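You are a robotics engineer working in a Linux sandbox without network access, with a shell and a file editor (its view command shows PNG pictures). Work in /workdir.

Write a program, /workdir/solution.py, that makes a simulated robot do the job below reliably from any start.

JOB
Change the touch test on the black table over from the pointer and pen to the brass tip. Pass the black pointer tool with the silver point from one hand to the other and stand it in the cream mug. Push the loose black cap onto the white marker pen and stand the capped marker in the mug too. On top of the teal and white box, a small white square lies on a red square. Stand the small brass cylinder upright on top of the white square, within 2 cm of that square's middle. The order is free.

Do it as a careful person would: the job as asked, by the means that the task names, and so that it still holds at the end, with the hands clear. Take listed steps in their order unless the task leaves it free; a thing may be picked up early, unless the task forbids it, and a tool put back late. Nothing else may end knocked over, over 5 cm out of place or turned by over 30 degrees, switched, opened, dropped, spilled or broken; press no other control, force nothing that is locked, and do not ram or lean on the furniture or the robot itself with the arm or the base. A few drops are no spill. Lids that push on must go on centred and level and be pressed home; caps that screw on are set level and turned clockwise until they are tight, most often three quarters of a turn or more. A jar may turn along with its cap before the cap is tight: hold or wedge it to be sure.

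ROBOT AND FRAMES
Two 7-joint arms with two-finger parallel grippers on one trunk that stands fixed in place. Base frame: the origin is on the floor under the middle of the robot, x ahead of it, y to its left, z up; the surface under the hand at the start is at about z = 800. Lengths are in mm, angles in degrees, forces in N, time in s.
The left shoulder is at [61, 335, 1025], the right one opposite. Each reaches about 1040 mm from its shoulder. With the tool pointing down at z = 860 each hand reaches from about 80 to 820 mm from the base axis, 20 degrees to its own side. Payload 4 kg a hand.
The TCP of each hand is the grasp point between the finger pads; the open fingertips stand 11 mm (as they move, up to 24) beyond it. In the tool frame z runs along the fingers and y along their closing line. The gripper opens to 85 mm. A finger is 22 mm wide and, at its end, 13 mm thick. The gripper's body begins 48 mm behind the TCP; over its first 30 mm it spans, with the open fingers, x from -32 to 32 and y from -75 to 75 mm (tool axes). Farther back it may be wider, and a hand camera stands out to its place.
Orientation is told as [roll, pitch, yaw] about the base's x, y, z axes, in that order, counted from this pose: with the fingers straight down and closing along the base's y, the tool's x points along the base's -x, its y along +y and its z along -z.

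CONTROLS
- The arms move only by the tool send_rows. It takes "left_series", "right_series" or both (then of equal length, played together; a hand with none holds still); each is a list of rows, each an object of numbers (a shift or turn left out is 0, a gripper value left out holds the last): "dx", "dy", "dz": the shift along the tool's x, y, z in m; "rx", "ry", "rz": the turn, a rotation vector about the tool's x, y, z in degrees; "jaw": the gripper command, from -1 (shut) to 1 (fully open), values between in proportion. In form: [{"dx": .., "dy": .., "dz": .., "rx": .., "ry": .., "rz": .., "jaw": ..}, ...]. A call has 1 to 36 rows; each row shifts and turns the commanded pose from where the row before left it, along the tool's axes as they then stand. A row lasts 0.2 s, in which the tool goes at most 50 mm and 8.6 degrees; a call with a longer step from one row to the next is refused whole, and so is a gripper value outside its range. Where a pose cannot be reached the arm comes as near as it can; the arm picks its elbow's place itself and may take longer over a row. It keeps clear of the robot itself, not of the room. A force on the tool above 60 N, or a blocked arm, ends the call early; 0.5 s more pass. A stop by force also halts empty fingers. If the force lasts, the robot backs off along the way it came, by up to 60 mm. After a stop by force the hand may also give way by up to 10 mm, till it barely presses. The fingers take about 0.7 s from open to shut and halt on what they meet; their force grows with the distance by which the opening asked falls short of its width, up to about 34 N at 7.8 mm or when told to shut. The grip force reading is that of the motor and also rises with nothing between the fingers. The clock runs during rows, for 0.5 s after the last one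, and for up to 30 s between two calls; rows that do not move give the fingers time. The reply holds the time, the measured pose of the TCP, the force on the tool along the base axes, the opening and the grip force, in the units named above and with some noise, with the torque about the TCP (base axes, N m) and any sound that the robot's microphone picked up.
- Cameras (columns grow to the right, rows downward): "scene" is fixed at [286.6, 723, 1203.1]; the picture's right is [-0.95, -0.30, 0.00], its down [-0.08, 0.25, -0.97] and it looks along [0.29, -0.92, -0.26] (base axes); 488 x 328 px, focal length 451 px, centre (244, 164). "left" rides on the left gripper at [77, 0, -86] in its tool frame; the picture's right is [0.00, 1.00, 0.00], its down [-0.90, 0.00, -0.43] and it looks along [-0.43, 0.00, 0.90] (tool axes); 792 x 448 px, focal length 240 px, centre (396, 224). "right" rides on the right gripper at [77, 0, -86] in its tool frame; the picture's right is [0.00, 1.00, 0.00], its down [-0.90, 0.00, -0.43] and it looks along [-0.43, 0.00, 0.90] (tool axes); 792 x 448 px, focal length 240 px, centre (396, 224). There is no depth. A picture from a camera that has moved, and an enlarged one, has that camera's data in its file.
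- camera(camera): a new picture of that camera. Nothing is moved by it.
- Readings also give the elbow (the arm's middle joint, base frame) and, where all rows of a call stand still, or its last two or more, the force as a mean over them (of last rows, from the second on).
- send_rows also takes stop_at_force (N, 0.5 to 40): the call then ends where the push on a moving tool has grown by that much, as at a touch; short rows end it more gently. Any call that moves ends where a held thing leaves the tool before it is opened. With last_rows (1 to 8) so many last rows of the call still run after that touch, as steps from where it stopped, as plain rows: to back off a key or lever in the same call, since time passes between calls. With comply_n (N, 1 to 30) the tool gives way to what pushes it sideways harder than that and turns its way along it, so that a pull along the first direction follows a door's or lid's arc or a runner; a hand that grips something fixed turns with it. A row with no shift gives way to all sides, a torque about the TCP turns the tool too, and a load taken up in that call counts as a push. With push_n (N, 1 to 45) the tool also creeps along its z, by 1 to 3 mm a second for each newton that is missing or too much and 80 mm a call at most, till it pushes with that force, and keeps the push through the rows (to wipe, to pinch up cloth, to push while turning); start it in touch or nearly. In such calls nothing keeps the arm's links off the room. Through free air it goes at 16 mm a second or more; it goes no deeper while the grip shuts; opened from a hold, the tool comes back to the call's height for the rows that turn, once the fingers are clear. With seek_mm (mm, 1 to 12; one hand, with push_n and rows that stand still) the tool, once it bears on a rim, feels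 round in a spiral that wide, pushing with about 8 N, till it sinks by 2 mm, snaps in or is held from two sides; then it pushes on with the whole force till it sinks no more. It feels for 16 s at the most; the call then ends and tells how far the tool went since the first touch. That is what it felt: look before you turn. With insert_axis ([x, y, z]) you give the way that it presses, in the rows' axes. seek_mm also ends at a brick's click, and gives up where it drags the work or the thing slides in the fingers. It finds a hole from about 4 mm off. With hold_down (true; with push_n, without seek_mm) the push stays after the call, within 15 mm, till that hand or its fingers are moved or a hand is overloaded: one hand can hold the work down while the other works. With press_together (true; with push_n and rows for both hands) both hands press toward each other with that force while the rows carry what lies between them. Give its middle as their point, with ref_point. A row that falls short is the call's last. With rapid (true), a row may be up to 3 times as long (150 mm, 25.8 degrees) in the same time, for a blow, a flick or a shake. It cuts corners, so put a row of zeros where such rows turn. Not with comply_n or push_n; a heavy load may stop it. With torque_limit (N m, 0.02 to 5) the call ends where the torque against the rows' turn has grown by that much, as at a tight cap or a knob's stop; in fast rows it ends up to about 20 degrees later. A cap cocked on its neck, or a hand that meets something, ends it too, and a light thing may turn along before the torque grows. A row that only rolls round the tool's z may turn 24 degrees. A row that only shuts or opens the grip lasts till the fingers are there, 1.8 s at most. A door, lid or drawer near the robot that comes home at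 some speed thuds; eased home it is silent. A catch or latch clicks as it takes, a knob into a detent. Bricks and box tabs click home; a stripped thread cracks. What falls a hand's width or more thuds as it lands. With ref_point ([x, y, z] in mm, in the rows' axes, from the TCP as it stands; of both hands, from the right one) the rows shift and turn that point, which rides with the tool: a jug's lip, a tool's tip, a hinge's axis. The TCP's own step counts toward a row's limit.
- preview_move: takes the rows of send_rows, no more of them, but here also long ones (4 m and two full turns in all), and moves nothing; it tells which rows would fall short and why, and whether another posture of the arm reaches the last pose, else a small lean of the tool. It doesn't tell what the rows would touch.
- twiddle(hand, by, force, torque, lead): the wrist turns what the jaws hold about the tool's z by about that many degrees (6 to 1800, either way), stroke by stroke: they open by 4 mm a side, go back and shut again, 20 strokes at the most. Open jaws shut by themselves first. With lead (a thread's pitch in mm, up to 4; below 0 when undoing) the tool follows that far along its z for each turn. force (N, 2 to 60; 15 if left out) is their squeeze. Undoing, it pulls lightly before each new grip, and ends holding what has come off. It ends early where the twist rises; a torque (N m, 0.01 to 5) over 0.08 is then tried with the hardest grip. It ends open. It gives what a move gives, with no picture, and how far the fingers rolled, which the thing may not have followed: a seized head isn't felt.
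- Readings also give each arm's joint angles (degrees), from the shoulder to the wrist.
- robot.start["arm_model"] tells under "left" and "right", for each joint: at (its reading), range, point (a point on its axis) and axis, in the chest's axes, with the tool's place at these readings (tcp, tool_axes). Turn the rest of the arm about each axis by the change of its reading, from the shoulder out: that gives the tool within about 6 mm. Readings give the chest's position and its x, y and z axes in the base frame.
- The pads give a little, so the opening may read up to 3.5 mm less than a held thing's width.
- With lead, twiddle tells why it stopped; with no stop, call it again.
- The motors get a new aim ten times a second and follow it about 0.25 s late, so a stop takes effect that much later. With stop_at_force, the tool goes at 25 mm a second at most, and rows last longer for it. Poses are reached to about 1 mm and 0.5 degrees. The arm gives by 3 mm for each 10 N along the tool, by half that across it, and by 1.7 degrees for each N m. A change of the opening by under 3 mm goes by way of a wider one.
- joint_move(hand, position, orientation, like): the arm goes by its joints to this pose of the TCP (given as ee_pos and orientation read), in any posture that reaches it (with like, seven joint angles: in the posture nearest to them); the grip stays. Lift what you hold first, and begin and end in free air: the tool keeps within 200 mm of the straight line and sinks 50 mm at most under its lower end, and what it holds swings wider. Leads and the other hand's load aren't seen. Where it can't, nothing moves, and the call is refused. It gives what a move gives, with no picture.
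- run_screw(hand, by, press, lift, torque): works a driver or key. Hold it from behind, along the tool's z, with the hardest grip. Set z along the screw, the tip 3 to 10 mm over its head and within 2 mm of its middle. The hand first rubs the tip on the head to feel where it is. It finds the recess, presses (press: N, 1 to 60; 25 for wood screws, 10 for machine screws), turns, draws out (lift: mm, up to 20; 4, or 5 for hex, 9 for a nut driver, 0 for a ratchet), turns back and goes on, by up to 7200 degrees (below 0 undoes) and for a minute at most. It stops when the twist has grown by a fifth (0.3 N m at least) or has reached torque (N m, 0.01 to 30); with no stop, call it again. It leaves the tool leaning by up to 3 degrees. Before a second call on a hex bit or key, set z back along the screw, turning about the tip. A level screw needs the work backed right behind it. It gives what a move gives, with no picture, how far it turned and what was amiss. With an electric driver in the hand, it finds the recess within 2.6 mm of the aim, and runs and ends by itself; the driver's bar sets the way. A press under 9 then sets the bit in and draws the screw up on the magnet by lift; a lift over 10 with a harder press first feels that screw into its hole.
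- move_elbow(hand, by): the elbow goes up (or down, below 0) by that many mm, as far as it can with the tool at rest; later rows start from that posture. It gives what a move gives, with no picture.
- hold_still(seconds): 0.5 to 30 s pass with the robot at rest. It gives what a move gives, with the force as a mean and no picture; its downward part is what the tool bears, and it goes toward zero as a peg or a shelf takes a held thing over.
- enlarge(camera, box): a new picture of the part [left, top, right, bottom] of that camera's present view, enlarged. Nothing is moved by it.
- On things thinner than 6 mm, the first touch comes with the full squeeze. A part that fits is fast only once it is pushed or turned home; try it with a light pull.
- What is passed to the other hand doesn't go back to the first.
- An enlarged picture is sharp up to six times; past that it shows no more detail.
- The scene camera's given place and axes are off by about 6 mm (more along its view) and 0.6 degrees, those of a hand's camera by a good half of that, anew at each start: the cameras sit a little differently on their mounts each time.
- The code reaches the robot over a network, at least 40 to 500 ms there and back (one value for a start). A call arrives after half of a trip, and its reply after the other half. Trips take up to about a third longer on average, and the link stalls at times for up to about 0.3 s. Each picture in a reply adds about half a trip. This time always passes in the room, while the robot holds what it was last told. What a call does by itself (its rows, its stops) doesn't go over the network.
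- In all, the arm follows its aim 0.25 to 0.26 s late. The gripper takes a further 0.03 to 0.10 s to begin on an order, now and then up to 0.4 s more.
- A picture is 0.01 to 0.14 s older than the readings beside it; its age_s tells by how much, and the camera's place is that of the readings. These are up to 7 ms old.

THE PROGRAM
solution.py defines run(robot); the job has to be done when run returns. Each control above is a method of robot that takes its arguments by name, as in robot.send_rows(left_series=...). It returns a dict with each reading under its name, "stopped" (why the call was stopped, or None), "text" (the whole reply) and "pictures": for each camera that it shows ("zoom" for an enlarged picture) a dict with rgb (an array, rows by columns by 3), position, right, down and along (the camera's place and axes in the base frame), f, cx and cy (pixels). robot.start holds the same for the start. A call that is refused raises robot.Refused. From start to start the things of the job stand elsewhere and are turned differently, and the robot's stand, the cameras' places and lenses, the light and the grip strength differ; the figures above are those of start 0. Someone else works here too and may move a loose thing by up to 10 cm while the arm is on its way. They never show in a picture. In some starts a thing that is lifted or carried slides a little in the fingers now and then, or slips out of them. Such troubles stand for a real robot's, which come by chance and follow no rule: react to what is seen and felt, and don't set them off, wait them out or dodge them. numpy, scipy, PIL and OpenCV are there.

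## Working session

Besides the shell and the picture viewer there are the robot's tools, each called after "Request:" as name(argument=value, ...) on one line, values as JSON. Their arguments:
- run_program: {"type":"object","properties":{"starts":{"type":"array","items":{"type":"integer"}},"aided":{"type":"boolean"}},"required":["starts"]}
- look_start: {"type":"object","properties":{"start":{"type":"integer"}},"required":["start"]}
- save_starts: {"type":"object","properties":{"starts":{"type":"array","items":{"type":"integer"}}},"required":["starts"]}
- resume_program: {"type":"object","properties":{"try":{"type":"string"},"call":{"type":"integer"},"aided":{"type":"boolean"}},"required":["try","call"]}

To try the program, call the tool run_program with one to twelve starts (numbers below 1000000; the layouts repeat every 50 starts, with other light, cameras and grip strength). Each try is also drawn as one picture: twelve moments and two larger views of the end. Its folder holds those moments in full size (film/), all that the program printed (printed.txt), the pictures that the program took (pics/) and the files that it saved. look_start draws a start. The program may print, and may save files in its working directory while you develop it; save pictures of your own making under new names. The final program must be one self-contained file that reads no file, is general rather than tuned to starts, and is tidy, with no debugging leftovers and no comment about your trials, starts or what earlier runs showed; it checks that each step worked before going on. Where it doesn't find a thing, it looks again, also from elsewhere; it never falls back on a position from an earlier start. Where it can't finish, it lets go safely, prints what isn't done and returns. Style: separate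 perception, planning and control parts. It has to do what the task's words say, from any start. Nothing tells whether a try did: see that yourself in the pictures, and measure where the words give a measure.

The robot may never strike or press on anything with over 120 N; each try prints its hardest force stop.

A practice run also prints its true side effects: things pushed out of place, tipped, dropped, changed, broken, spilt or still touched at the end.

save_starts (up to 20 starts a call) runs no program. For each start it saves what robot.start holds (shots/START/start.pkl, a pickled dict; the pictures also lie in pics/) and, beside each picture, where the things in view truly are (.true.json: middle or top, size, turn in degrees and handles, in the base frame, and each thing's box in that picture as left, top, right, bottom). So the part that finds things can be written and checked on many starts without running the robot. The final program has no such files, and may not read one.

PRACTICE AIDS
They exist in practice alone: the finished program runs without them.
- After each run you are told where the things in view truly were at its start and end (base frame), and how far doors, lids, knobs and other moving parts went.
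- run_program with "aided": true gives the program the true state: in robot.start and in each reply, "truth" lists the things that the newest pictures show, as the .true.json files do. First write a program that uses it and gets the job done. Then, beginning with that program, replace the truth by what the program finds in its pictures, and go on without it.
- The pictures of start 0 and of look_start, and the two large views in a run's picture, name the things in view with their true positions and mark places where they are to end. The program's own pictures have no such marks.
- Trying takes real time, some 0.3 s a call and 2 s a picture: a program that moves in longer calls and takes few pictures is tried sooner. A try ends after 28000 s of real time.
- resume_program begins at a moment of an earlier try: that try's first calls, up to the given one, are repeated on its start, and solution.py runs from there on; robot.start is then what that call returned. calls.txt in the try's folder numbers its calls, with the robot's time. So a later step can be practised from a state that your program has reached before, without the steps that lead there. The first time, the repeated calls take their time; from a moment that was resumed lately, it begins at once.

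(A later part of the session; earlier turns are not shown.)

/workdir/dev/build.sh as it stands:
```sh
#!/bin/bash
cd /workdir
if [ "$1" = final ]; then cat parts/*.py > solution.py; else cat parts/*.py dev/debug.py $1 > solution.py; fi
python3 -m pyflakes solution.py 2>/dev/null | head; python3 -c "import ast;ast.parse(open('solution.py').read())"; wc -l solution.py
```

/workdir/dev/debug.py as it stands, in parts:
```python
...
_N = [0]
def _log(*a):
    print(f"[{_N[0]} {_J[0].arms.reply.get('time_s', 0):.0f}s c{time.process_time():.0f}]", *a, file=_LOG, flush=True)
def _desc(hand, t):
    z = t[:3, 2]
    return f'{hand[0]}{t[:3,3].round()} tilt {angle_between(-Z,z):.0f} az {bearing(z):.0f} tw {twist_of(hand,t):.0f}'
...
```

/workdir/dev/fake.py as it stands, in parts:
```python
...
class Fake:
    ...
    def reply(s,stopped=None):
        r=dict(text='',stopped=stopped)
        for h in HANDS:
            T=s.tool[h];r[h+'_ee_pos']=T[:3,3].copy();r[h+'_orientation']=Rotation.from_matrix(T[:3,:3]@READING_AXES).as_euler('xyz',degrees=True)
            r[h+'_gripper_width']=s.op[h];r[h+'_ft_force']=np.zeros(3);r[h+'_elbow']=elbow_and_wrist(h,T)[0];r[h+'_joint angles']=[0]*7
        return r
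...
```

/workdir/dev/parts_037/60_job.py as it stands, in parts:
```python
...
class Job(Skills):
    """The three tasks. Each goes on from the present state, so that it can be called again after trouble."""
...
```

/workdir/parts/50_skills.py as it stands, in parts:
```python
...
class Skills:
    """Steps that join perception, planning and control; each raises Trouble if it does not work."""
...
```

View /workdir/dev/o.png

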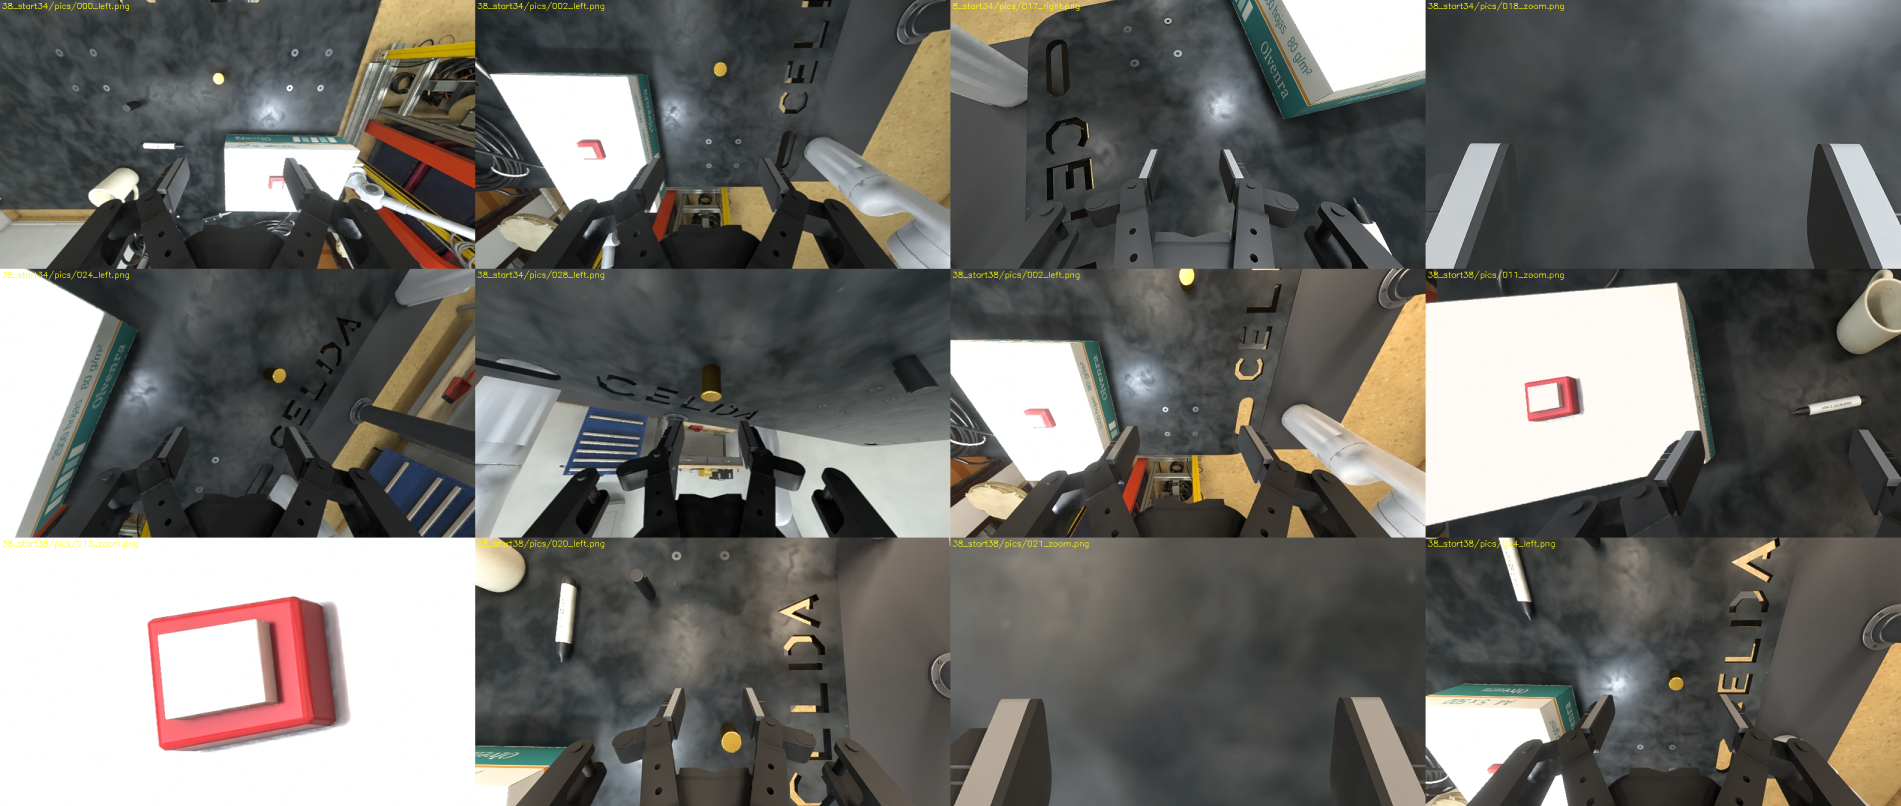

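Request:
run_program(starts=[40,41,42,43,44,45,46,47,48,49])

```text
start 40: the program ran to its end; ended at 856 s after 791 calls; force stops 0; side effects: none; picture: runs/039_start40/film.png
truly, at the start (base frame, mm): black pointer tool middle [953.0, 9.0, 811.0], turned 24.0 degrees; mug middle [725.0, -245.0, 847.0], turned -39.0 degrees; white marker pen middle [572.0, -36.0, 808.0], turned -2.0 degrees; brass test cylinder middle [527.0, 54.0, 820.0], turned -21.0 degrees; white square middle [640.0, 290.0, 894.0], turned 0.0 degrees; black marker cap middle [449.0, -80.0, 821.0], turned 0.0 degrees; red test square middle [640.0, 290.0, 886.0], turned 0.0 degrees; lamp head middle [648.0, 385.0, 1375.0], turned to 0.0 degrees (shut -25.0, open 25.0)
truly, at the end (base frame, mm): black pointer tool middle [439.0, -121.0, 811.0], turned -45.0 degrees; mug middle [725.0, -245.0, 847.0], turned -39.0 degrees; white marker pen middle [697.0, -218.0, 871.0], turned 43.0 degrees; brass test cylinder middle [640.0, 290.0, 917.0], turned 73.0 degrees; white square middle [641.0, 290.0, 894.0], turned 0.0 degrees; red test square middle [640.0, 290.0, 886.0], turned 0.0 degrees; teal and white box middle [653.0, 317.0, 840.0], turned -1.0 degrees; black marker cap middle [689.0, -208.0, 927.0], turned 41.0 degrees; lamp swivel foot middle [658.0, 528.0, 890.0], turned to 0.0 degrees (shut -60.0, open 60.0); lower lamp arm middle [598.0, 613.0, 1084.0], turned to 0.0 degrees (shut -20.0, open 20.0); camera lead middle [828.0, 289.0, 1028.0]
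truly, parts that move: lamp head turns from -25 (shut) to 25 (open) degrees: 0 at the start, 0 to 0 on the way, 0 at the end; lamp swivel foot turns from -60 (shut) to 60 (open) degrees: 0 at the start, 0 to 0 on the way, 0 at the end; lower lamp arm turns from -20 (shut) to 20 (open) degrees: 0 at the start, 0 to 0 on the way, 0 at the end
Trouble: the left hand did not get through: stopped in row 5 (left hand): the held thing left the tool; the commanded pose is now the measured one
Trouble: the left hand did not get through: stopped in row 5 (left hand): the held thing left the tool; the commanded pose is now the measured one
Trouble: the left hand did not get through: stopped in row 12 (left hand): the held thing left the tool; the commanded pose is now the measured one
Trouble: no way was found to get there
Trouble: no way was found to get there
Trouble: no way was found to get there
Trouble: the left hand did not get through: stopped in row 36 (left hand): the held thing left the tool; the commanded pose is now the measured one
Trouble: the left hand did not get through: stopped in row 9 (left hand): the held thing left the tool; the commanded pose is now the measured one
Trouble: no way was found to get there
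Trouble: no way was found to get there
Trouble: no way was found to get there
Trouble: the left hand did not get through: stopped in row 6 (left hand): the held thing left the tool; the commanded pose is now the measured one
Trouble: no way was found to get there
Trouble: no way was found to get there
Trouble: no way was found to get there
Trouble: no way was found to get there
Trouble: no way was found to get there
Trouble: no way was found to get there
Trouble: no way was found to get there
Trouble: no way was found to get there
Trouble: no way was found to get there
Not done: the pointer is not passed over and standing in the mug

start 41: the program ran to its end; ended at 392 s after 234 calls; force stops 0; side effects: none; picture: runs/039_start41/film.png
truly, at the start (base frame, mm): black pointer tool middle [921.0, 53.0, 811.0], turned -36.0 degrees; mug middle [642.0, -251.0, 847.0], turned -89.0 degrees; white marker pen middle [572.0, -36.0, 808.0], turned -2.0 degrees; brass test cylinder middle [390.0, -63.0, 820.0], turned 35.0 degrees; white square middle [640.0, 290.0, 894.0], turned 0.0 degrees; red test square middle [640.0, 290.0, 886.0], turned 0.0 degrees; teal and white box middle [653.0, 317.0, 840.0], turned -1.0 degrees; black marker cap middle [449.0, -80.0, 821.0], turned 0.0 degrees; lamp head middle [648.0, 385.0, 1375.0], turned to 0.0 degrees (shut -25.0, open 25.0); camera lead middle [828.0, 289.0, 1028.0]
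truly, at the end (base frame, mm): black pointer tool middle [653.0, -222.0, 865.0], turned -129.0 degrees; mug middle [642.0, -251.0, 847.0], turned -89.0 degrees; white marker pen middle [626.0, -236.0, 871.0], turned 48.0 degrees; brass test cylinder middle [641.0, 291.0, 917.0], turned 104.0 degrees; white square middle [640.0, 290.0, 894.0], turned 0.0 degrees; black marker cap middle [624.0, -236.0, 928.0], turned -3.0 degrees; red test square middle [640.0, 290.0, 886.0], turned 0.0 degrees; teal and white box middle [653.0, 317.0, 840.0], turned -1.0 degrees; lamp swivel foot middle [658.0, 528.0, 890.0], turned to 0.0 degrees (shut -60.0, open 60.0); lower lamp arm middle [598.0, 613.0, 1084.0], turned to 0.0 degrees (shut -20.0, open 20.0); camera lead middle [828.0, 289.0, 1028.0]
truly, parts that move: lamp head turns from -25 (shut) to 25 (open) degrees: 0 at the start, 0 to 0 on the way, 0 at the end; lamp swivel foot turns from -60 (shut) to 60 (open) degrees: 0 at the start, 0 to 0 on the way, 0 at the end; lower lamp arm turns from -20 (shut) to 20 (open) degrees: 0 at the start, 0 to 0 on the way, 0 at the end
Trouble: the fingers did not close properly on the brass cylinder
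Trouble: the brass cylinder is no longer where it was
Trouble: the left hand did not get through: stopped in row 5 (left hand): the held thing left the tool; the commanded pose is now the measured one
Done.

start 42: the program ran to its end; ended at 360 s after 212 calls; force stops 0; side effects: none; picture: runs/039_start42/film.png
truly, at the start (base frame, mm): black pointer tool middle [900.0, 83.0, 811.0], turned 50.0 degrees; mug middle [692.0, -232.0, 847.0], turned 41.0 degrees; white marker pen middle [572.0, -36.0, 808.0], turned -2.0 degrees; brass test cylinder middle [631.0, -60.0, 820.0], turned -65.0 degrees; white square middle [640.0, 290.0, 894.0], turned 0.0 degrees; red test square middle [640.0, 290.0, 886.0], turned 0.0 degrees; black marker cap middle [449.0, -80.0, 821.0], turned 0.0 degrees; teal and white box middle [653.0, 317.0, 840.0], turned -1.0 degrees; lamp head middle [648.0, 385.0, 1375.0], turned to 0.0 degrees (shut -25.0, open 25.0); camera lead middle [828.0, 289.0, 1028.0]
truly, at the end (base frame, mm): black pointer tool middle [669.0, -232.0, 865.0], turned -56.0 degrees; mug middle [692.0, -232.0, 847.0], turned 40.0 degrees; white marker pen middle [699.0, -245.0, 871.0], turned 134.0 degrees; brass test cylinder middle [640.0, 291.0, 917.0], turned -65.0 degrees; white square middle [640.0, 290.0, 894.0], turned 0.0 degrees; red test square middle [640.0, 290.0, 886.0], turned 0.0 degrees; teal and white box middle [653.0, 317.0, 840.0], turned -1.0 degrees; black marker cap middle [699.0, -246.0, 928.0], turned 86.0 degrees; lamp swivel foot middle [658.0, 528.0, 890.0], turned to 0.0 degrees (shut -60.0, open 60.0); lower lamp arm middle [598.0, 613.0, 1084.0], turned to 0.0 degrees (shut -20.0, open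 20.0); camera lead middle [828.0, 289.0, 1028.0]
truly, parts that move: lamp head turns from -25 (shut) to 25 (open) degrees: 0 at the start, 0 to 0 on the way, 0 at the end; lamp swivel foot turns from -60 (shut) to 60 (open) degrees: 0 at the start, 0 to 0 on the way, 0 at the end; lower lamp arm turns from -20 (shut) to 20 (open) degrees: 0 at the start, 0 to 0 on the way, 0 at the end; upper lamp arm turns from -25 (shut) to 25 (open) degrees: 0 at the start, 0 to 0 on the way, 0 at the end; blue camera button slides from 0 (shut) to 4 (open) mm: -0 at the start, -0 to -0 on the way, -0 at the end
Done.

start 43: the program ran to its end; ended at 341 s after 202 calls; force stops 0; side effects: none; picture: runs/039_start43/film.png
truly, at the start (base frame, mm): black pointer tool middle [956.0, 82.0, 811.0], turned -13.0 degrees; mug middle [805.0, -51.0, 847.0], turned 173.0 degrees; white marker pen middle [622.0, -86.0, 808.0], turned -2.0 degrees; brass test cylinder middle [633.0, -178.0, 820.0], turned 95.0 degrees; white square middle [690.0, 240.0, 894.0], turned 0.0 degrees; black marker cap middle [499.0, -130.0, 821.0], turned 0.0 degrees; lamp head middle [698.0, 335.0, 1375.0], turned to 0.0 degrees (shut -25.0, open 25.0)
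truly, at the end (base frame, mm): black pointer tool middle [810.0, -63.0, 865.0], turned 35.0 degrees; mug middle [805.0, -51.0, 847.0], turned 173.0 degrees; white marker pen middle [828.0, -32.0, 871.0], turned 57.0 degrees; brass test cylinder middle [690.0, 238.0, 917.0], turned 115.0 degrees; white square middle [690.0, 240.0, 894.0], turned 0.0 degrees; red test square middle [690.0, 240.0, 886.0], turned 0.0 degrees; teal and white box middle [703.0, 267.0, 840.0], turned -1.0 degrees; lamp swivel foot middle [708.0, 478.0, 890.0], turned to 0.0 degrees (shut -60.0, open 60.0); lower lamp arm middle [648.0, 563.0, 1084.0], turned to 0.0 degrees (shut -20.0, open 20.0); camera lead middle [878.0, 239.0, 1028.0]; upper lamp arm middle [643.0, 569.0, 1245.0], turned to 0.0 degrees (shut -25.0, open 25.0)
truly, parts that move: lamp head turns from -25 (shut) to 25 (open) degrees: 0 at the start, 0 to 0 on the way, 0 at the end; lamp swivel foot turns from -60 (shut) to 60 (open) degrees: 0 at the start, 0 to 0 on the way, 0 at the end; lower lamp arm turns from -20 (shut) to 20 (open) degrees: 0 at the start, 0 to 0 on the way, 0 at the end; upper lamp arm turns from -25 (shut) to 25 (open) degrees: 0 at the start, 0 to 0 on the way, 0 at the end
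Trouble: the pointer slipped out of the fingers
Done.

start 44: the program ran to its end; ended at 324 s after 209 calls; force stops 0; side effects: none; picture: runs/039_start44/film.png
truly, at the start (base frame, mm): black pointer tool middle [964.0, 16.0, 811.0], turned 152.0 degrees; mug middle [731.0, -158.0, 847.0], turned 29.0 degrees; white marker pen middle [622.0, -36.0, 808.0], turned -2.0 degrees; brass test cylinder middle [456.0, 26.0, 820.0], turned -114.0 degrees; white square middle [690.0, 290.0, 894.0], turned 0.0 degrees; black marker cap middle [499.0, -80.0, 821.0], turned 0.0 degrees
truly, at the end (base frame, mm): black pointer tool middle [731.0, -170.0, 866.0], turned 178.0 degrees; mug middle [731.0, -158.0, 847.0], turned 29.0 degrees; white marker pen middle [696.0, -156.0, 871.0], turned 41.0 degrees; brass test cylinder middle [690.0, 291.0, 917.0], turned -114.0 degrees; white square middle [690.0, 290.0, 894.0], turned 0.0 degrees; red test square middle [690.0, 290.0, 886.0], turned 0.0 degrees; teal and white box middle [703.0, 317.0, 840.0], turned -1.0 degrees; black marker cap middle [685.0, -150.0, 927.0], turned -34.0 degrees; lamp swivel foot middle [708.0, 528.0, 890.0], turned to 0.0 degrees (shut -60.0, open 60.0); lower lamp arm middle [648.0, 613.0, 1084.0], turned to 0.0 degrees (shut -20.0, open 20.0); camera lead middle [878.0, 289.0, 1028.0]
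truly, parts that move: lamp swivel foot turns from -60 (shut) to 60 (open) degrees: 0 at the start, 0 to 0 on the way, 0 at the end; lower lamp arm turns from -20 (shut) to 20 (open) degrees: 0 at the start, 0 to 0 on the way, 0 at the end; lamp head turns from -25 (shut) to 25 (open) degrees: 0 at the start, 0 to 0 on the way, 0 at the end; upper lamp arm turns from -25 (shut) to 25 (open) degrees: 0 at the start, 0 to 0 on the way, 0 at the end
Trouble: the cap slipped out of the fingers
Done.

start 45: the program ran to its end; ended at 320 s after 201 calls; force stops 0; side effects: none; picture: runs/039_start45/film.png
truly, at the start (base frame, mm): black pointer tool middle [932.0, 63.0, 811.0], turned -91.0 degrees; mug middle [701.0, -151.0, 847.0], turned -20.0 degrees; white marker pen middle [572.0, -36.0, 808.0], turned -2.0 degrees; brass test cylinder middle [458.0, 154.0, 820.0], turned 135.0 degrees; white square middle [640.0, 290.0, 894.0], turned 0.0 degrees; black marker cap middle [449.0, -80.0, 821.0], turned 0.0 degrees; red test square middle [640.0, 290.0, 886.0], turned 0.0 degrees; teal and white box middle [653.0, 317.0, 840.0], turned -1.0 degrees; lamp head middle [648.0, 385.0, 1375.0], turned to 0.0 degrees (shut -25.0, open 25.0); lower lamp arm middle [598.0, 613.0, 1084.0], turned to 0.0 degrees (shut -20.0, open 20.0); camera lead middle [828.0, 289.0, 1028.0]
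truly, at the end (base frame, mm): black pointer tool middle [697.0, -136.0, 865.0], turned -150.0 degrees; mug middle [701.0, -151.0, 847.0], turned -20.0 degrees; white marker pen middle [662.0, -148.0, 871.0], turned 57.0 degrees; brass test cylinder middle [642.0, 291.0, 917.0], turned 134.0 degrees; white square middle [640.0, 291.0, 894.0], turned 0.0 degrees; red test square middle [640.0, 290.0, 886.0], turned 0.0 degrees; teal and white box middle [653.0, 317.0, 840.0], turned -1.0 degrees; black marker cap middle [650.0, -146.0, 927.0], turned 10.0 degrees; lamp swivel foot middle [658.0, 528.0, 890.0], turned to 0.0 degrees (shut -60.0, open 60.0); lower lamp arm middle [598.0, 613.0, 1084.0], turned to 0.0 degrees (shut -20.0, open 20.0); camera lead middle [828.0, 289.0, 1028.0]
truly, parts that move: lamp head turns from -25 (shut) to 25 (open) degrees: 0 at the start, 0 to 0 on the way, 0 at the end; lower lamp arm turns from -20 (shut) to 20 (open) degrees: 0 at the start, 0 to 0 on the way, 0 at the end; lamp swivel foot turns from -60 (shut) to 60 (open) degrees: 0 at the start, 0 to 0 on the way, 0 at the end; upper lamp arm turns from -25 (shut) to 25 (open) degrees: 0 at the start, 0 to 0 on the way, 0 at the end
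Done.

start 46: the program ran to its end; ended at 298 s after 192 calls; force stops 0; side effects: none; picture: runs/039_start46/film.png
truly, at the start (base frame, mm): black pointer tool middle [918.0, 55.0, 811.0], turned 142.0 degrees; mug middle [545.0, -233.0, 847.0], turned 167.0 degrees; white marker pen middle [572.0, -86.0, 808.0], turned -2.0 degrees; brass test cylinder middle [655.0, -103.0, 820.0], turned 116.0 degrees; white square middle [640.0, 240.0, 894.0], turned 0.0 degrees; black marker cap middle [449.0, -130.0, 821.0], turned 0.0 degrees; lamp head middle [648.0, 335.0, 1375.0], turned to 0.0 degrees (shut -25.0, open 25.0); red test square middle [640.0, 240.0, 886.0], turned 0.0 degrees
truly, at the end (base frame, mm): black pointer tool middle [576.0, -244.0, 865.0], turned 163.0 degrees; mug middle [545.0, -233.0, 847.0], turned 167.0 degrees; white marker pen middle [551.0, -218.0, 871.0], turned 44.0 degrees; brass test cylinder middle [641.0, 243.0, 917.0], turned 124.0 degrees; white square middle [640.0, 240.0, 894.0], turned 0.0 degrees; black marker cap middle [544.0, -208.0, 927.0], turned 10.0 degrees; red test square middle [640.0, 240.0, 886.0], turned 0.0 degrees; teal and white box middle [653.0, 267.0, 840.0], turned -1.0 degrees; lamp swivel foot middle [658.0, 478.0, 890.0], turned to 0.0 degrees (shut -60.0, open 60.0); lower lamp arm middle [598.0, 563.0, 1084.0], turned to 0.0 degrees (shut -20.0, open 20.0); camera lead middle [828.0, 239.0, 1028.0]; upper lamp arm middle [593.0, 569.0, 1245.0], turned to 0.0 degrees (shut -25.0, open 25.0)
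truly, parts that move: lamp head turns from -25 (shut) to 25 (open) degrees: 0 at the start, 0 to 0 on the way, 0 at the end; lamp swivel foot turns from -60 (shut) to 60 (open) degrees: 0 at the start, 0 to 0 on the way, 0 at the end; lower lamp arm turns from -20 (shut) to 20 (open) degrees: 0 at the start, 0 to 0 on the way, 0 at the end; upper lamp arm turns from -25 (shut) to 25 (open) degrees: 0 at the start, 0 to 0 on the way, 0 at the end
Done.

start 47: the program ran to its end; ended at 382 s after 199 calls; force stops 0; side effects: none; picture: runs/039_start47/film.png
truly, at the start (base frame, mm): black pointer tool middle [815.0, -19.0, 811.0], turned -50.0 degrees; mug middle [690.0, -1.0, 847.0], turned -74.0 degrees; white marker pen middle [572.0, -86.0, 808.0], turned -2.0 degrees; brass test cylinder middle [533.0, 40.0, 820.0], turned -89.0 degrees; white square middle [640.0, 240.0, 894.0], turned 0.0 degrees; black marker cap middle [449.0, -130.0, 821.0], turned 0.0 degrees; red test square middle [640.0, 240.0, 886.0], turned 0.0 degrees; lamp head middle [648.0, 335.0, 1375.0], turned to 0.0 degrees (shut -25.0, open 25.0); teal and white box middle [653.0, 267.0, 840.0], turned -1.0 degrees; lower lamp arm middle [598.0, 563.0, 1084.0], turned to 0.0 degrees (shut -20.0, open 20.0); upper lamp arm middle [593.0, 569.0, 1245.0], turned to 0.0 degrees (shut -25.0, open 25.0); camera lead middle [828.0, 239.0, 1028.0]
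truly, at the end (base frame, mm): black pointer tool middle [672.0, 3.0, 866.0], turned 60.0 degrees; mug middle [690.0, -1.0, 847.0], turned -74.0 degrees; white marker pen middle [695.0, 36.0, 871.0], turned -85.0 degrees; brass test cylinder middle [641.0, 240.0, 917.0], turned -80.0 degrees; white square middle [640.0, 240.0, 894.0], turned 0.0 degrees; red test square middle [640.0, 240.0, 886.0], turned 0.0 degrees; teal and white box middle [653.0, 267.0, 840.0], turned -1.0 degrees; lamp swivel foot middle [658.0, 478.0, 890.0], turned to 0.0 degrees (shut -60.0, open 60.0); lower lamp arm middle [598.0, 563.0, 1084.0], turned to 0.0 degrees (shut -20.0, open 20.0); black marker cap middle [701.0, 43.0, 928.0], turned 50.0 degrees; camera lead middle [828.0, 239.0, 1028.0]; upper lamp arm middle [593.0, 569.0, 1245.0], turned to 0.0 degrees (shut -25.0, open 25.0)
truly, parts that move: lamp head turns from -25 (shut) to 25 (open) degrees: 0 at the start, 0 to 0 on the way, 0 at the end; lower lamp arm turns from -20 (shut) to 20 (open) degrees: 0 at the start, 0 to 0 on the way, 0 at the end; upper lamp arm turns from -25 (shut) to 25 (open) degrees: 0 at the start, 0 to 0 on the way, 0 at the end; lamp swivel foot turns from -60 (shut) to 60 (open) degrees: 0 at the start, 0 to 0 on the way, 0 at the end
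Trouble: the right hand did not get through: stopped in row 10 (right hand): the held thing left the tool; the commanded pose is now the measured one
Done.

start 48: the program ran to its end; ended at 354 s after 194 calls; force stops 0; side effects: none; picture: runs/039_start48/film.png
truly, at the start (base frame, mm): black pointer tool middle [756.0, -5.0, 811.0], turned -123.0 degrees; mug middle [657.0, -247.0, 847.0], turned -163.0 degrees; white marker pen middle [572.0, -86.0, 808.0], turned -2.0 degrees; brass test cylinder middle [526.0, -42.0, 820.0], turned 99.0 degrees; white square middle [640.0, 240.0, 894.0], turned 0.0 degrees; black marker cap middle [449.0, -130.0, 821.0], turned 0.0 degrees; lamp head middle [648.0, 335.0, 1375.0], turned to 0.0 degrees (shut -25.0, open 25.0); red test square middle [640.0, 240.0, 886.0], turned 0.0 degrees
truly, at the end (base frame, mm): black pointer tool middle [659.0, -232.0, 865.0], turned -16.0 degrees; mug middle [657.0, -247.0, 847.0], turned -163.0 degrees; white marker pen middle [686.0, -237.0, 871.0], turned 37.0 degrees; brass test cylinder middle [640.0, 242.0, 917.0], turned 98.0 degrees; white square middle [640.0, 240.0, 894.0], turned 0.0 degrees; red test square middle [640.0, 240.0, 886.0], turned 0.0 degrees; teal and white box middle [653.0, 267.0, 840.0], turned -1.0 degrees; black marker cap middle [685.0, -237.0, 928.0], turned 16.0 degrees; lamp swivel foot middle [658.0, 478.0, 890.0], turned to 0.0 degrees (shut -60.0, open 60.0); lower lamp arm middle [598.0, 563.0, 1084.0], turned to 0.0 degrees (shut -20.0, open 20.0); camera lead middle [828.0, 239.0, 1028.0]; upper lamp arm middle [593.0, 569.0, 1245.0], turned to 0.0 degrees (shut -25.0, open 25.0)
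truly, parts that move: lamp head turns from -25 (shut) to 25 (open) degrees: 0 at the start, 0 to 0 on the way, 0 at the end; lamp swivel foot turns from -60 (shut) to 60 (open) degrees: 0 at the start, 0 to 0 on the way, 0 at the end; lower lamp arm turns from -20 (shut) to 20 (open) degrees: 0 at the start, 0 to 0 on the way, 0 at the end; upper lamp arm turns from -25 (shut) to 25 (open) degrees: 0 at the start, 0 to 0 on the way, 0 at the end
Done.

start 49: the program ran to its end; ended at 335 s after 194 calls; force stops 0; side effects: none; picture: runs/039_start49/film.png
truly, at the start (base frame, mm): black pointer tool middle [481.0, -44.0, 811.0], turned -178.0 degrees; mug middle [540.0, -290.0, 847.0], turned 163.0 degrees; white marker pen middle [572.0, -136.0, 808.0], turned -2.0 degrees; brass test cylinder middle [485.0, -186.0, 820.0], turned -85.0 degrees; white square middle [640.0, 190.0, 894.0], turned 0.0 degrees; black marker cap middle [449.0, -180.0, 821.0], turned 0.0 degrees; red test square middle [640.0, 190.0, 886.0], turned 0.0 degrees; lamp head middle [648.0, 285.0, 1375.0], turned to 0.0 degrees (shut -25.0, open 25.0); teal and white box middle [653.0, 217.0, 840.0], turned -1.0 degrees
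truly, at the end (base frame, mm): black pointer tool middle [572.0, -302.0, 865.0], turned 166.0 degrees; mug middle [540.0, -290.0, 847.0], turned 163.0 degrees; white marker pen middle [539.0, -281.0, 871.0], turned 26.0 degrees; brass test cylinder middle [640.0, 192.0, 917.0], turned -84.0 degrees; white square middle [640.0, 190.0, 894.0], turned 0.0 degrees; black marker cap middle [533.0, -271.0, 927.0], turned 8.0 degrees; red test square middle [640.0, 190.0, 886.0], turned 0.0 degrees; teal and white box middle [653.0, 217.0, 840.0], turned -1.0 degrees; lamp swivel foot middle [658.0, 428.0, 890.0], turned to 0.0 degrees (shut -60.0, open 60.0); lower lamp arm middle [598.0, 513.0, 1084.0], turned to 0.0 degrees (shut -20.0, open 20.0); camera lead middle [828.0, 189.0, 1028.0]
truly, parts that move: lamp head turns from -25 (shut) to 25 (open) degrees: 0 at the start, 0 to 0 on the way, 0 at the end; lamp swivel foot turns from -60 (shut) to 60 (open) degrees: 0 at the start, 0 to 0 on the way, 0 at the end; lower lamp arm turns from -20 (shut) to 20 (open) degrees: 0 at the start, 0 to 0 on the way, 0 at the end; upper lamp arm turns from -25 (shut) to 25 (open) degrees: 0 at the start, 0 to 0 on the way, 0 at the end
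Trouble: the hand met something on its way to the pointer
Done.
```

View /workdir/runs/039_start40/film.png

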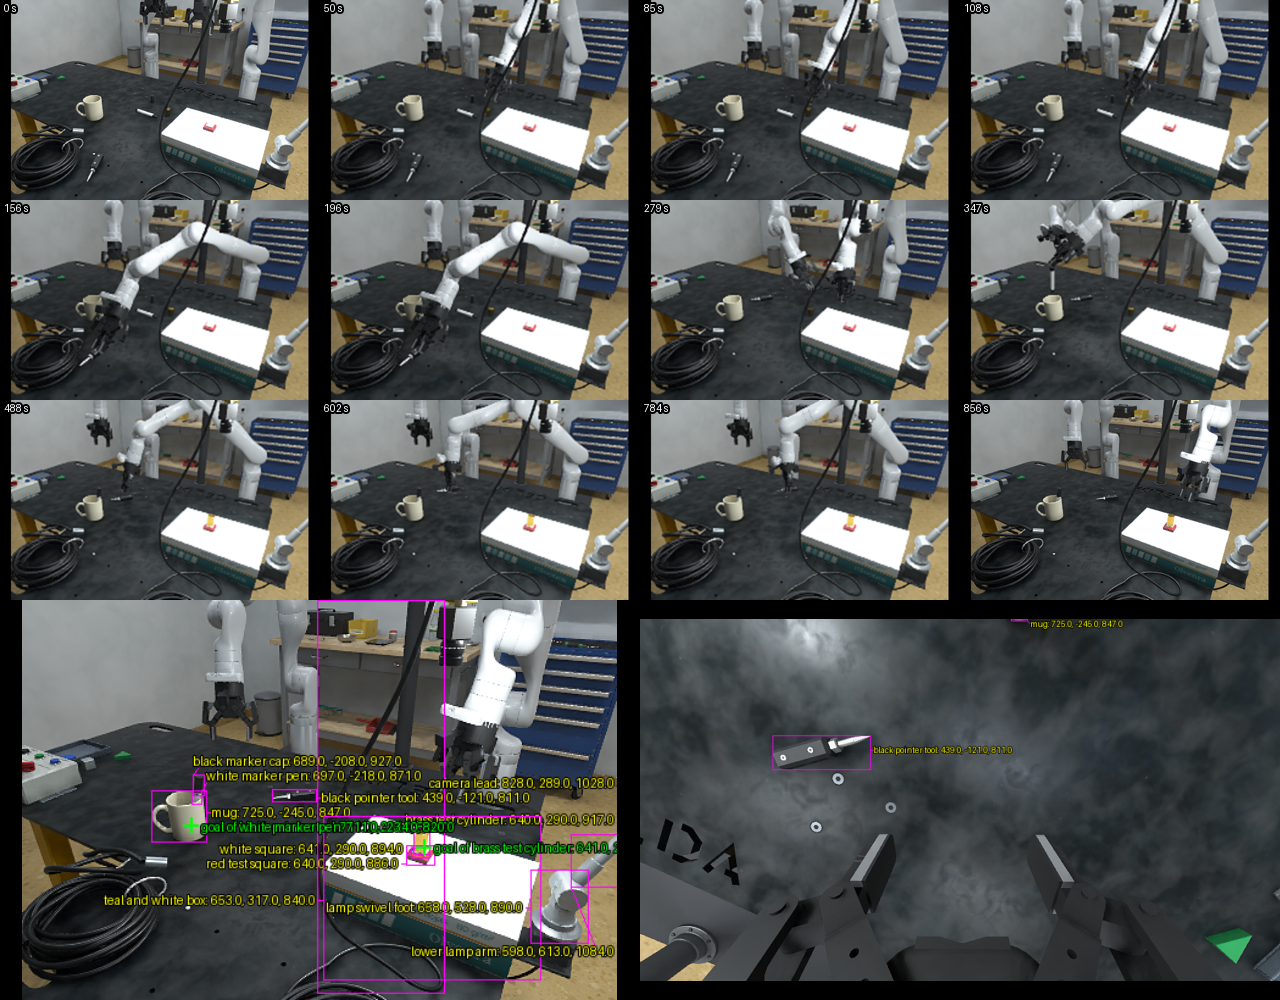

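```bash
cd /workdir; cp solution.py dev/solution_039.py; awk '{printf "%s:%s:%s ", $1,int($2),substr($4,1,1)}' runs/039_start40/calls.txt | fold -w 200 | head -50
```

```text
1:3:s 2:3:c 3:4:c 4:8:s 5:8:c 6:9:c 7:11:s 8:11:c 9:12:c 10:30:e 11:43:p 12:46:s 13:47:p 14:48:s 15:49:c 16:49:e 17:52:s 18:53:s 19:56:s 20:57:s 21:59:s 22:61:s 23:63:h 24:65:s 25:66:p 26:68:s 27:68:c
 28:70:p 29:72:s 30:73:c 31:73:e 32:75:s 33:79:s 34:80:s 35:82:s 36:84:s 37:86:h 38:87:s 39:88:p 40:90:s 41:90:c 42:93:p 43:94:s 44:95:c 45:95:e 46:98:s 47:101:s 48:103:s 49:105:s 50:107:s 51:107:p 52
:111:s 53:112:h 54:114:s 55:115:p 56:117:s 57:118:p 58:121:s 59:122:p 60:126:s 61:126:p 62:131:s 63:131:c 64:132:e 65:134:s 66:136:s 67:139:s 68:141:s 69:141:c 70:143:s 71:145:p 72:146:p 73:146:p 74:1
46:p 75:147:p 76:148:p 77:148:p 78:149:p 79:149:p 80:150:p 81:150:p 82:151:p 83:152:p 84:152:p 85:153:p 86:153:p 87:154:p 88:155:p 89:155:p 90:155:p 91:156:p 92:157:p 93:158:p 94:158:p 95:159:p 96:160
:p 97:160:p 98:160:p 99:161:p 100:162:p 101:163:p 102:163:p 103:165:p 104:165:p 105:166:p 106:166:p 107:167:p 108:167:p 109:168:p 110:168:p 111:169:p 112:170:p 113:170:p 114:171:p 115:172:p 116:172:p 
117:173:p 118:173:p 119:174:p 120:175:p 121:175:p 122:176:p 123:177:p 124:177:p 125:178:p 126:178:p 127:179:p 128:180:p 129:180:p 130:181:p 131:181:p 132:182:p 133:183:p 134:183:p 135:185:p 136:185:p 
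137:186:p 138:186:p 139:187:p 140:188:p 141:188:p 142:188:p 143:189:p 144:190:p 145:190:p 146:191:p 147:192:p 148:192:p 149:193:p 150:193:p 151:194:p 152:195:p 153:195:p 154:196:p 155:197:p 156:197:p 
157:198:p 158:198:p 159:199:p 160:200:p 161:200:p 162:200:p 163:202:p 164:202:p 165:203:p 166:203:p 167:205:p 168:208:s 169:209:p 170:217:s 171:218:h 172:220:s 173:221:p 174:226:s 175:228:p 176:231:s 
177:231:p 178:235:s 179:236:c 180:236:e 181:242:s 182:243:s 183:244:s 184:247:s 185:249:s 186:250:s 187:252:s 188:253:p 189:257:s 190:257:p 191:260:s 192:261:c 193:261:e 194:264:s 195:265:s 196:269:s 
197:270:s 198:271:c 199:273:s 200:274:p 201:275:p 202:278:s 203:279:p 204:282:s 205:285:s 206:285:c 207:286:c 208:286:e 209:287:e 210:288:e 211:289:e 212:292:s 213:294:s 214:295:s 215:298:s 216:300:s 
217:302:s 218:303:s 219:305:s 220:307:s 221:309:s 222:310:s 223:312:s 224:314:s 225:315:s 226:317:s 227:319:s 228:320:s 229:323:s 230:324:p 231:328:s 232:328:p 233:335:s 234:336:p 235:340:s 236:341:c 
237:341:c 238:342:e 239:343:e 240:344:e 241:345:e 242:346:p 243:347:s 244:355:s 245:355:c 246:357:s 247:359:s 248:359:p 249:363:s 250:363:p 251:366:s 252:366:c 253:367:e 254:368:p 255:371:s 256:372:c 
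257:372:e 258:375:p 259:377:s 260:378:p 261:380:s 262:380:c 263:382:p 264:384:s 265:384:c 266:385:e 267:387:s 268:388:s 269:392:s 270:393:s 271:395:s 272:396:p 273:399:s 274:400:h 275:402:s 276:403:p 
277:405:s 278:405:c 279:407:p 280:409:s 281:410:p 282:414:s 283:414:c 284:415:e 285:417:s 286:421:s 287:422:s 288:424:s 289:425:p 290:428:s 291:429:p 292:435:s 293:436:p 294:440:s 295:441:c 296:441:c 
297:442:e 298:443:e 299:444:e 300:444:e 301:445:p 302:448:s 303:449:s 304:450:s 305:454:s 306:456:s 307:457:s 308:458:p 309:462:s 310:463:p 311:465:s 312:465:c 313:466:e 314:467:p 315:471:s 316:471:p 
317:473:s 318:473:c 319:475:p 320:478:s 321:479:p 322:483:s 323:483:c 324:483:e 325:486:s 326:487:s 327:490:s 328:492:s 329:493:s 330:494:c 331:496:s 332:497:p 333:498:p 334:499:p 335:499:p 336:500:p 
337:501:p 338:501:p 339:501:p 340:502:p 341:503:p 342:503:p 343:504:p 344:504:p 345:505:p 346:505:p 347:506:p 348:507:p 349:507:p 350:508:p 351:508:p 352:509:p 353:510:p 354:510:p 355:510:p 356:511:p 
357:512:p 358:512:p 359:513:p 360:514:p 361:514:p 362:515:p 363:515:p 364:516:p 365:517:p 366:518:p 367:518:p 368:519:p 369:519:p 370:520:p 371:520:p 372:521:p 373:521:p 374:522:p 375:522:p 376:523:p 
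377:524:p 378:524:p 379:525:p 380:525:p 381:526:p 382:526:p 383:527:p 384:528:p 385:528:p 386:529:p 387:529:p 388:530:p 389:531:p 390:531:p 391:532:p 392:532:p 393:533:p 394:534:p 395:534:p 396:535:p 
397:536:p 398:536:p 399:537:p 400:538:p 401:538:p 402:539:p 403:539:p 404:540:p 405:541:p 406:541:p 407:541:p 408:542:p 409:543:p 410:543:p 411:544:p 412:545:p 413:545:p 414:546:p 415:546:p 416:547:p 
417:547:p 418:548:p 419:548:p 420:549:p 421:550:p 422:550:p 423:551:p 424:551:p 425:552:p 426:552:p 427:553:p 428:554:p 429:556:s 430:558:h 431:559:s 432:560:p 433:564:s 434:568:j 435:569:p 436:571:s 
437:572:p 438:575:s 439:575:c 440:577:p 441:580:s 442:581:p 443:584:s 444:585:c 445:585:e 446:588:s 447:589:s 448:592:s 449:594:s 450:594:c 451:597:s 452:598:p 453:599:p 454:599:p 455:600:p 456:600:p 
457:601:p 458:601:p 459:602:p 460:603:p 461:603:p 462:604:p 463:604:p 464:605:p 465:606:p 466:606:p 467:607:p 468:607:p 469:608:p 470:609:p 471:609:p 472:610:p 473:611:p 474:611:p 475:611:p 476:612:p 
477:613:p 478:613:p 479:614:p 480:614:p 481:615:p 482:615:p 483:616:p 484:617:p 485:618:p 486:618:p 487:619:p 488:619:p 489:620:p 490:620:p 491:621:p 492:621:p 493:622:p 494:623:p 495:623:p 496:624:p 
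497:624:p 498:625:p 499:625:p 500:626:p 501:626:p 502:627:p 503:627:p 504:628:p 505:628:p 506:629:p 507:629:p 508:630:p 509:631:p 510:631:p 511:631:p 512:632:p 513:633:p 514:633:p 515:634:p 516:635:p 
517:636:p 518:636:p 519:637:p 520:638:p 521:638:p 522:639:p 523:639:p 524:640:p 525:641:p 526:641:p 527:641:p 528:642:p 529:643:p 530:643:p 531:643:p 532:644:p 533:645:p 534:645:p 535:646:p 536:646:p 
537:647:p 538:647:p 539:648:p 540:649:p 541:649:p 542:650:p 543:650:p 544:651:p 545:651:p 546:652:p 547:652:p 548:653:p 549:655:s 550:656:s 551:660:s 552:661:s 553:663:s 554:664:c 555:665:p 556:669:s 
557:670:p 558:674:s 559:675:c 560:675:e 561:677:s 562:679:s 563:682:s 564:683:s 565:685:s 566:685:c 567:687:s 568:689:p 569:689:p 570:690:p 571:690:p 572:691:p 573:691:p 574:692:p 575:692:p 576:693:p 
577:693:p 578:694:p 579:694:p 580:695:p 581:695:p 582:696:p 583:696:p 584:697:p 585:697:p 586:698:p 587:698:p 588:699:p 589:699:p 590:700:p 591:700:p 592:701:p 593:702:p 594:702:p 595:702:p 596:703:p 
597:704:p 598:704:p 599:704:p 600:706:p 601:706:p 602:707:p 603:707:p 604:708:p 605:708:p 606:709:p 607:709:p 608:710:p 609:710:p 610:711:p 611:711:p 612:712:p 613:713:p 614:713:p 615:713:p 616:714:p 
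617:715:p 618:715:p 619:716:p 620:717:p 621:717:p 622:718:p 623:718:p 624:719:p 625:719:p 626:720:p 627:720:p 628:721:p 629:722:p 630:722:p 631:723:p 632:724:p 633:725:p 634:725:p 635:725:p 636:726:p 
637:727:p 638:727:p 639:727:p 640:728:p 641:729:p 642:729:p 643:729:p 644:730:p 645:731:p 646:731:p 647:732:p 648:733:p 649:733:p 650:734:p 651:734:p 652:735:p 653:736:p 654:736:p 655:736:p 656:737:p 
657:738:p 658:738:p 659:739:p 660:740:p 661:740:p 662:741:p 663:741:p 664:742:p 665:744:s 666:745:s 667:746:s 668:750:s 669:751:s 670:753:s 671:754:c 672:755:p 673:759:s 674:760:p 675:764:s 676:765:c 
677:765:e 678:768:s 679:771:s 680:773:s 681:773:c 682:775:s 683:777:p 684:778:p 685:778:p 686:779:p 687:779:p 688:780:p 689:780:p 690:781:p 691:782:p 692:782:p 693:783:p 694:783:p 695:784:p 696:785:p 
697:785:p 698:785:p 699:786:p 700:787:p 701:787:p 702:788:p 703:788:p 704:789:p 705:789:p 706:790:p 707:791:p 708:791:p 709:792:p 710:792:p 711:793:p 712:793:p 713:794:p 714:794:p 715:796:p 716:796:p 
717:797:p 718:797:p 719:798:p 720:799:p 721:799:p 722:799:p 723:800:p 724:801:p 725:801:p 726:802:p 727:803:p 728:803:p 729:804:p 730:804:p 731:805:p 732:805:p 733:806:p 734:806:p 735:807:p 736:808:p 
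737:808:p 738:809:p 739:809:p 740:810:p 741:810:p 742:811:p 743:812:p 744:812:p 745:813:p 746:813:p 747:814:p 748:815:p 749:815:p 750:816:p 751:816:p 752:817:p 753:818:p 754:818:p 755:819:p 756:819:p 
757:820:p 758:820:p 759:821:p 760:822:p 761:822:p 762:823:p 763:823:p 764:824:p 765:824:p 766:825:p 767:826:p 768:827:p 769:827:p 770:827:p 771:828:p 772:829:p 773:829:p 774:829:p 775:830:p 776:831:p 
777:831:p 778:832:p 779:833:p 780:834:s 781:835:s 782:839:s 783:841:s 784:843:s 785:843:c 786:845:p 787:849:s 788:849:p 789:852:s 790:852:p 791:855:s 
```

```bash
cd /workdir; cat > dev/s_40.py <<'E'
_orig_attempt = Job.attempt
class _Stop(BaseException): pass
def _att(self, step, *a):
    if _N[0] > 170: raise _Stop()
    return _orig_attempt(self, step, *a)
Job.attempt = _att
_route = Skills.route
def _r(self, hand, goal, others, onward=(), opening=None):
    w = _route(self, hand, goal, others, onward, opening)
    _log('  route', _desc(hand, goal), [_desc(hand, o) for o in onward], bool(w), self.arms.reply[f'{hand}_joint angles'])
    return w
Skills.route = _r
_run = run
def run(robot):
    try: _run(robot)
    except _Stop: pass
E
dev/build.sh dev/s_40.py
```

```text
2479 solution.py
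```

Request:
run_program(starts=[40])

```text
start 40: the program ran to its end; ended at 369 s after 183 calls; force stops 0; side effects: none; picture: runs/040_start40/film.png
truly, at the start (base frame, mm): black pointer tool middle [953.0, 9.0, 811.0], turned 24.0 degrees; mug middle [725.0, -245.0, 847.0], turned -39.0 degrees; white marker pen middle [572.0, -36.0, 808.0], turned -2.0 degrees; brass test cylinder middle [527.0, 54.0, 820.0], turned -21.0 degrees; white square middle [640.0, 290.0, 894.0], turned 0.0 degrees; black marker cap middle [449.0, -80.0, 821.0], turned 0.0 degrees; red test square middle [640.0, 290.0, 886.0], turned 0.0 degrees; lamp head middle [648.0, 385.0, 1375.0], turned to 0.0 degrees (shut -25.0, open 25.0)
truly, at the end (base frame, mm): black pointer tool middle [702.0, -222.0, 865.0], turned -60.0 degrees; mug middle [725.0, -245.0, 847.0], turned -39.0 degrees; white marker pen middle [699.0, -253.0, 871.0], turned 33.0 degrees; brass test cylinder middle [640.0, 289.0, 917.0], turned -21.0 degrees; white square middle [640.0, 290.0, 894.0], turned 0.0 degrees; black marker cap middle [698.0, -254.0, 928.0], turned 28.0 degrees; red test square middle [640.0, 290.0, 886.0], turned 0.0 degrees; teal and white box middle [653.0, 317.0, 840.0], turned -1.0 degrees; lamp swivel foot middle [658.0, 528.0, 890.0], turned to 0.0 degrees (shut -60.0, open 60.0); lower lamp arm middle [598.0, 613.0, 1084.0], turned to 0.0 degrees (shut -20.0, open 20.0); camera lead middle [828.0, 289.0, 1028.0]; big black cable coil middle [987.0, -158.0, 856.0], turned 0.0 degrees
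truly, parts that move: lamp head turns from -25 (shut) to 25 (open) degrees: 0 at the start, 0 to 0 on the way, 0 at the end; lamp swivel foot turns from -60 (shut) to 60 (open) degrees: 0 at the start, 0 to 0 on the way, 0 at the end; lower lamp arm turns from -20 (shut) to 20 (open) degrees: 0 at the start, 0 to 0 on the way, 0 at the end; upper lamp arm turns from -25 (shut) to 25 (open) degrees: 0 at the start, 0 to 0 on the way, 0 at the end; blue camera button slides from 0 (shut) to 4 (open) mm: -0 at the start, -0 to -0 on the way, -0 at the end
```

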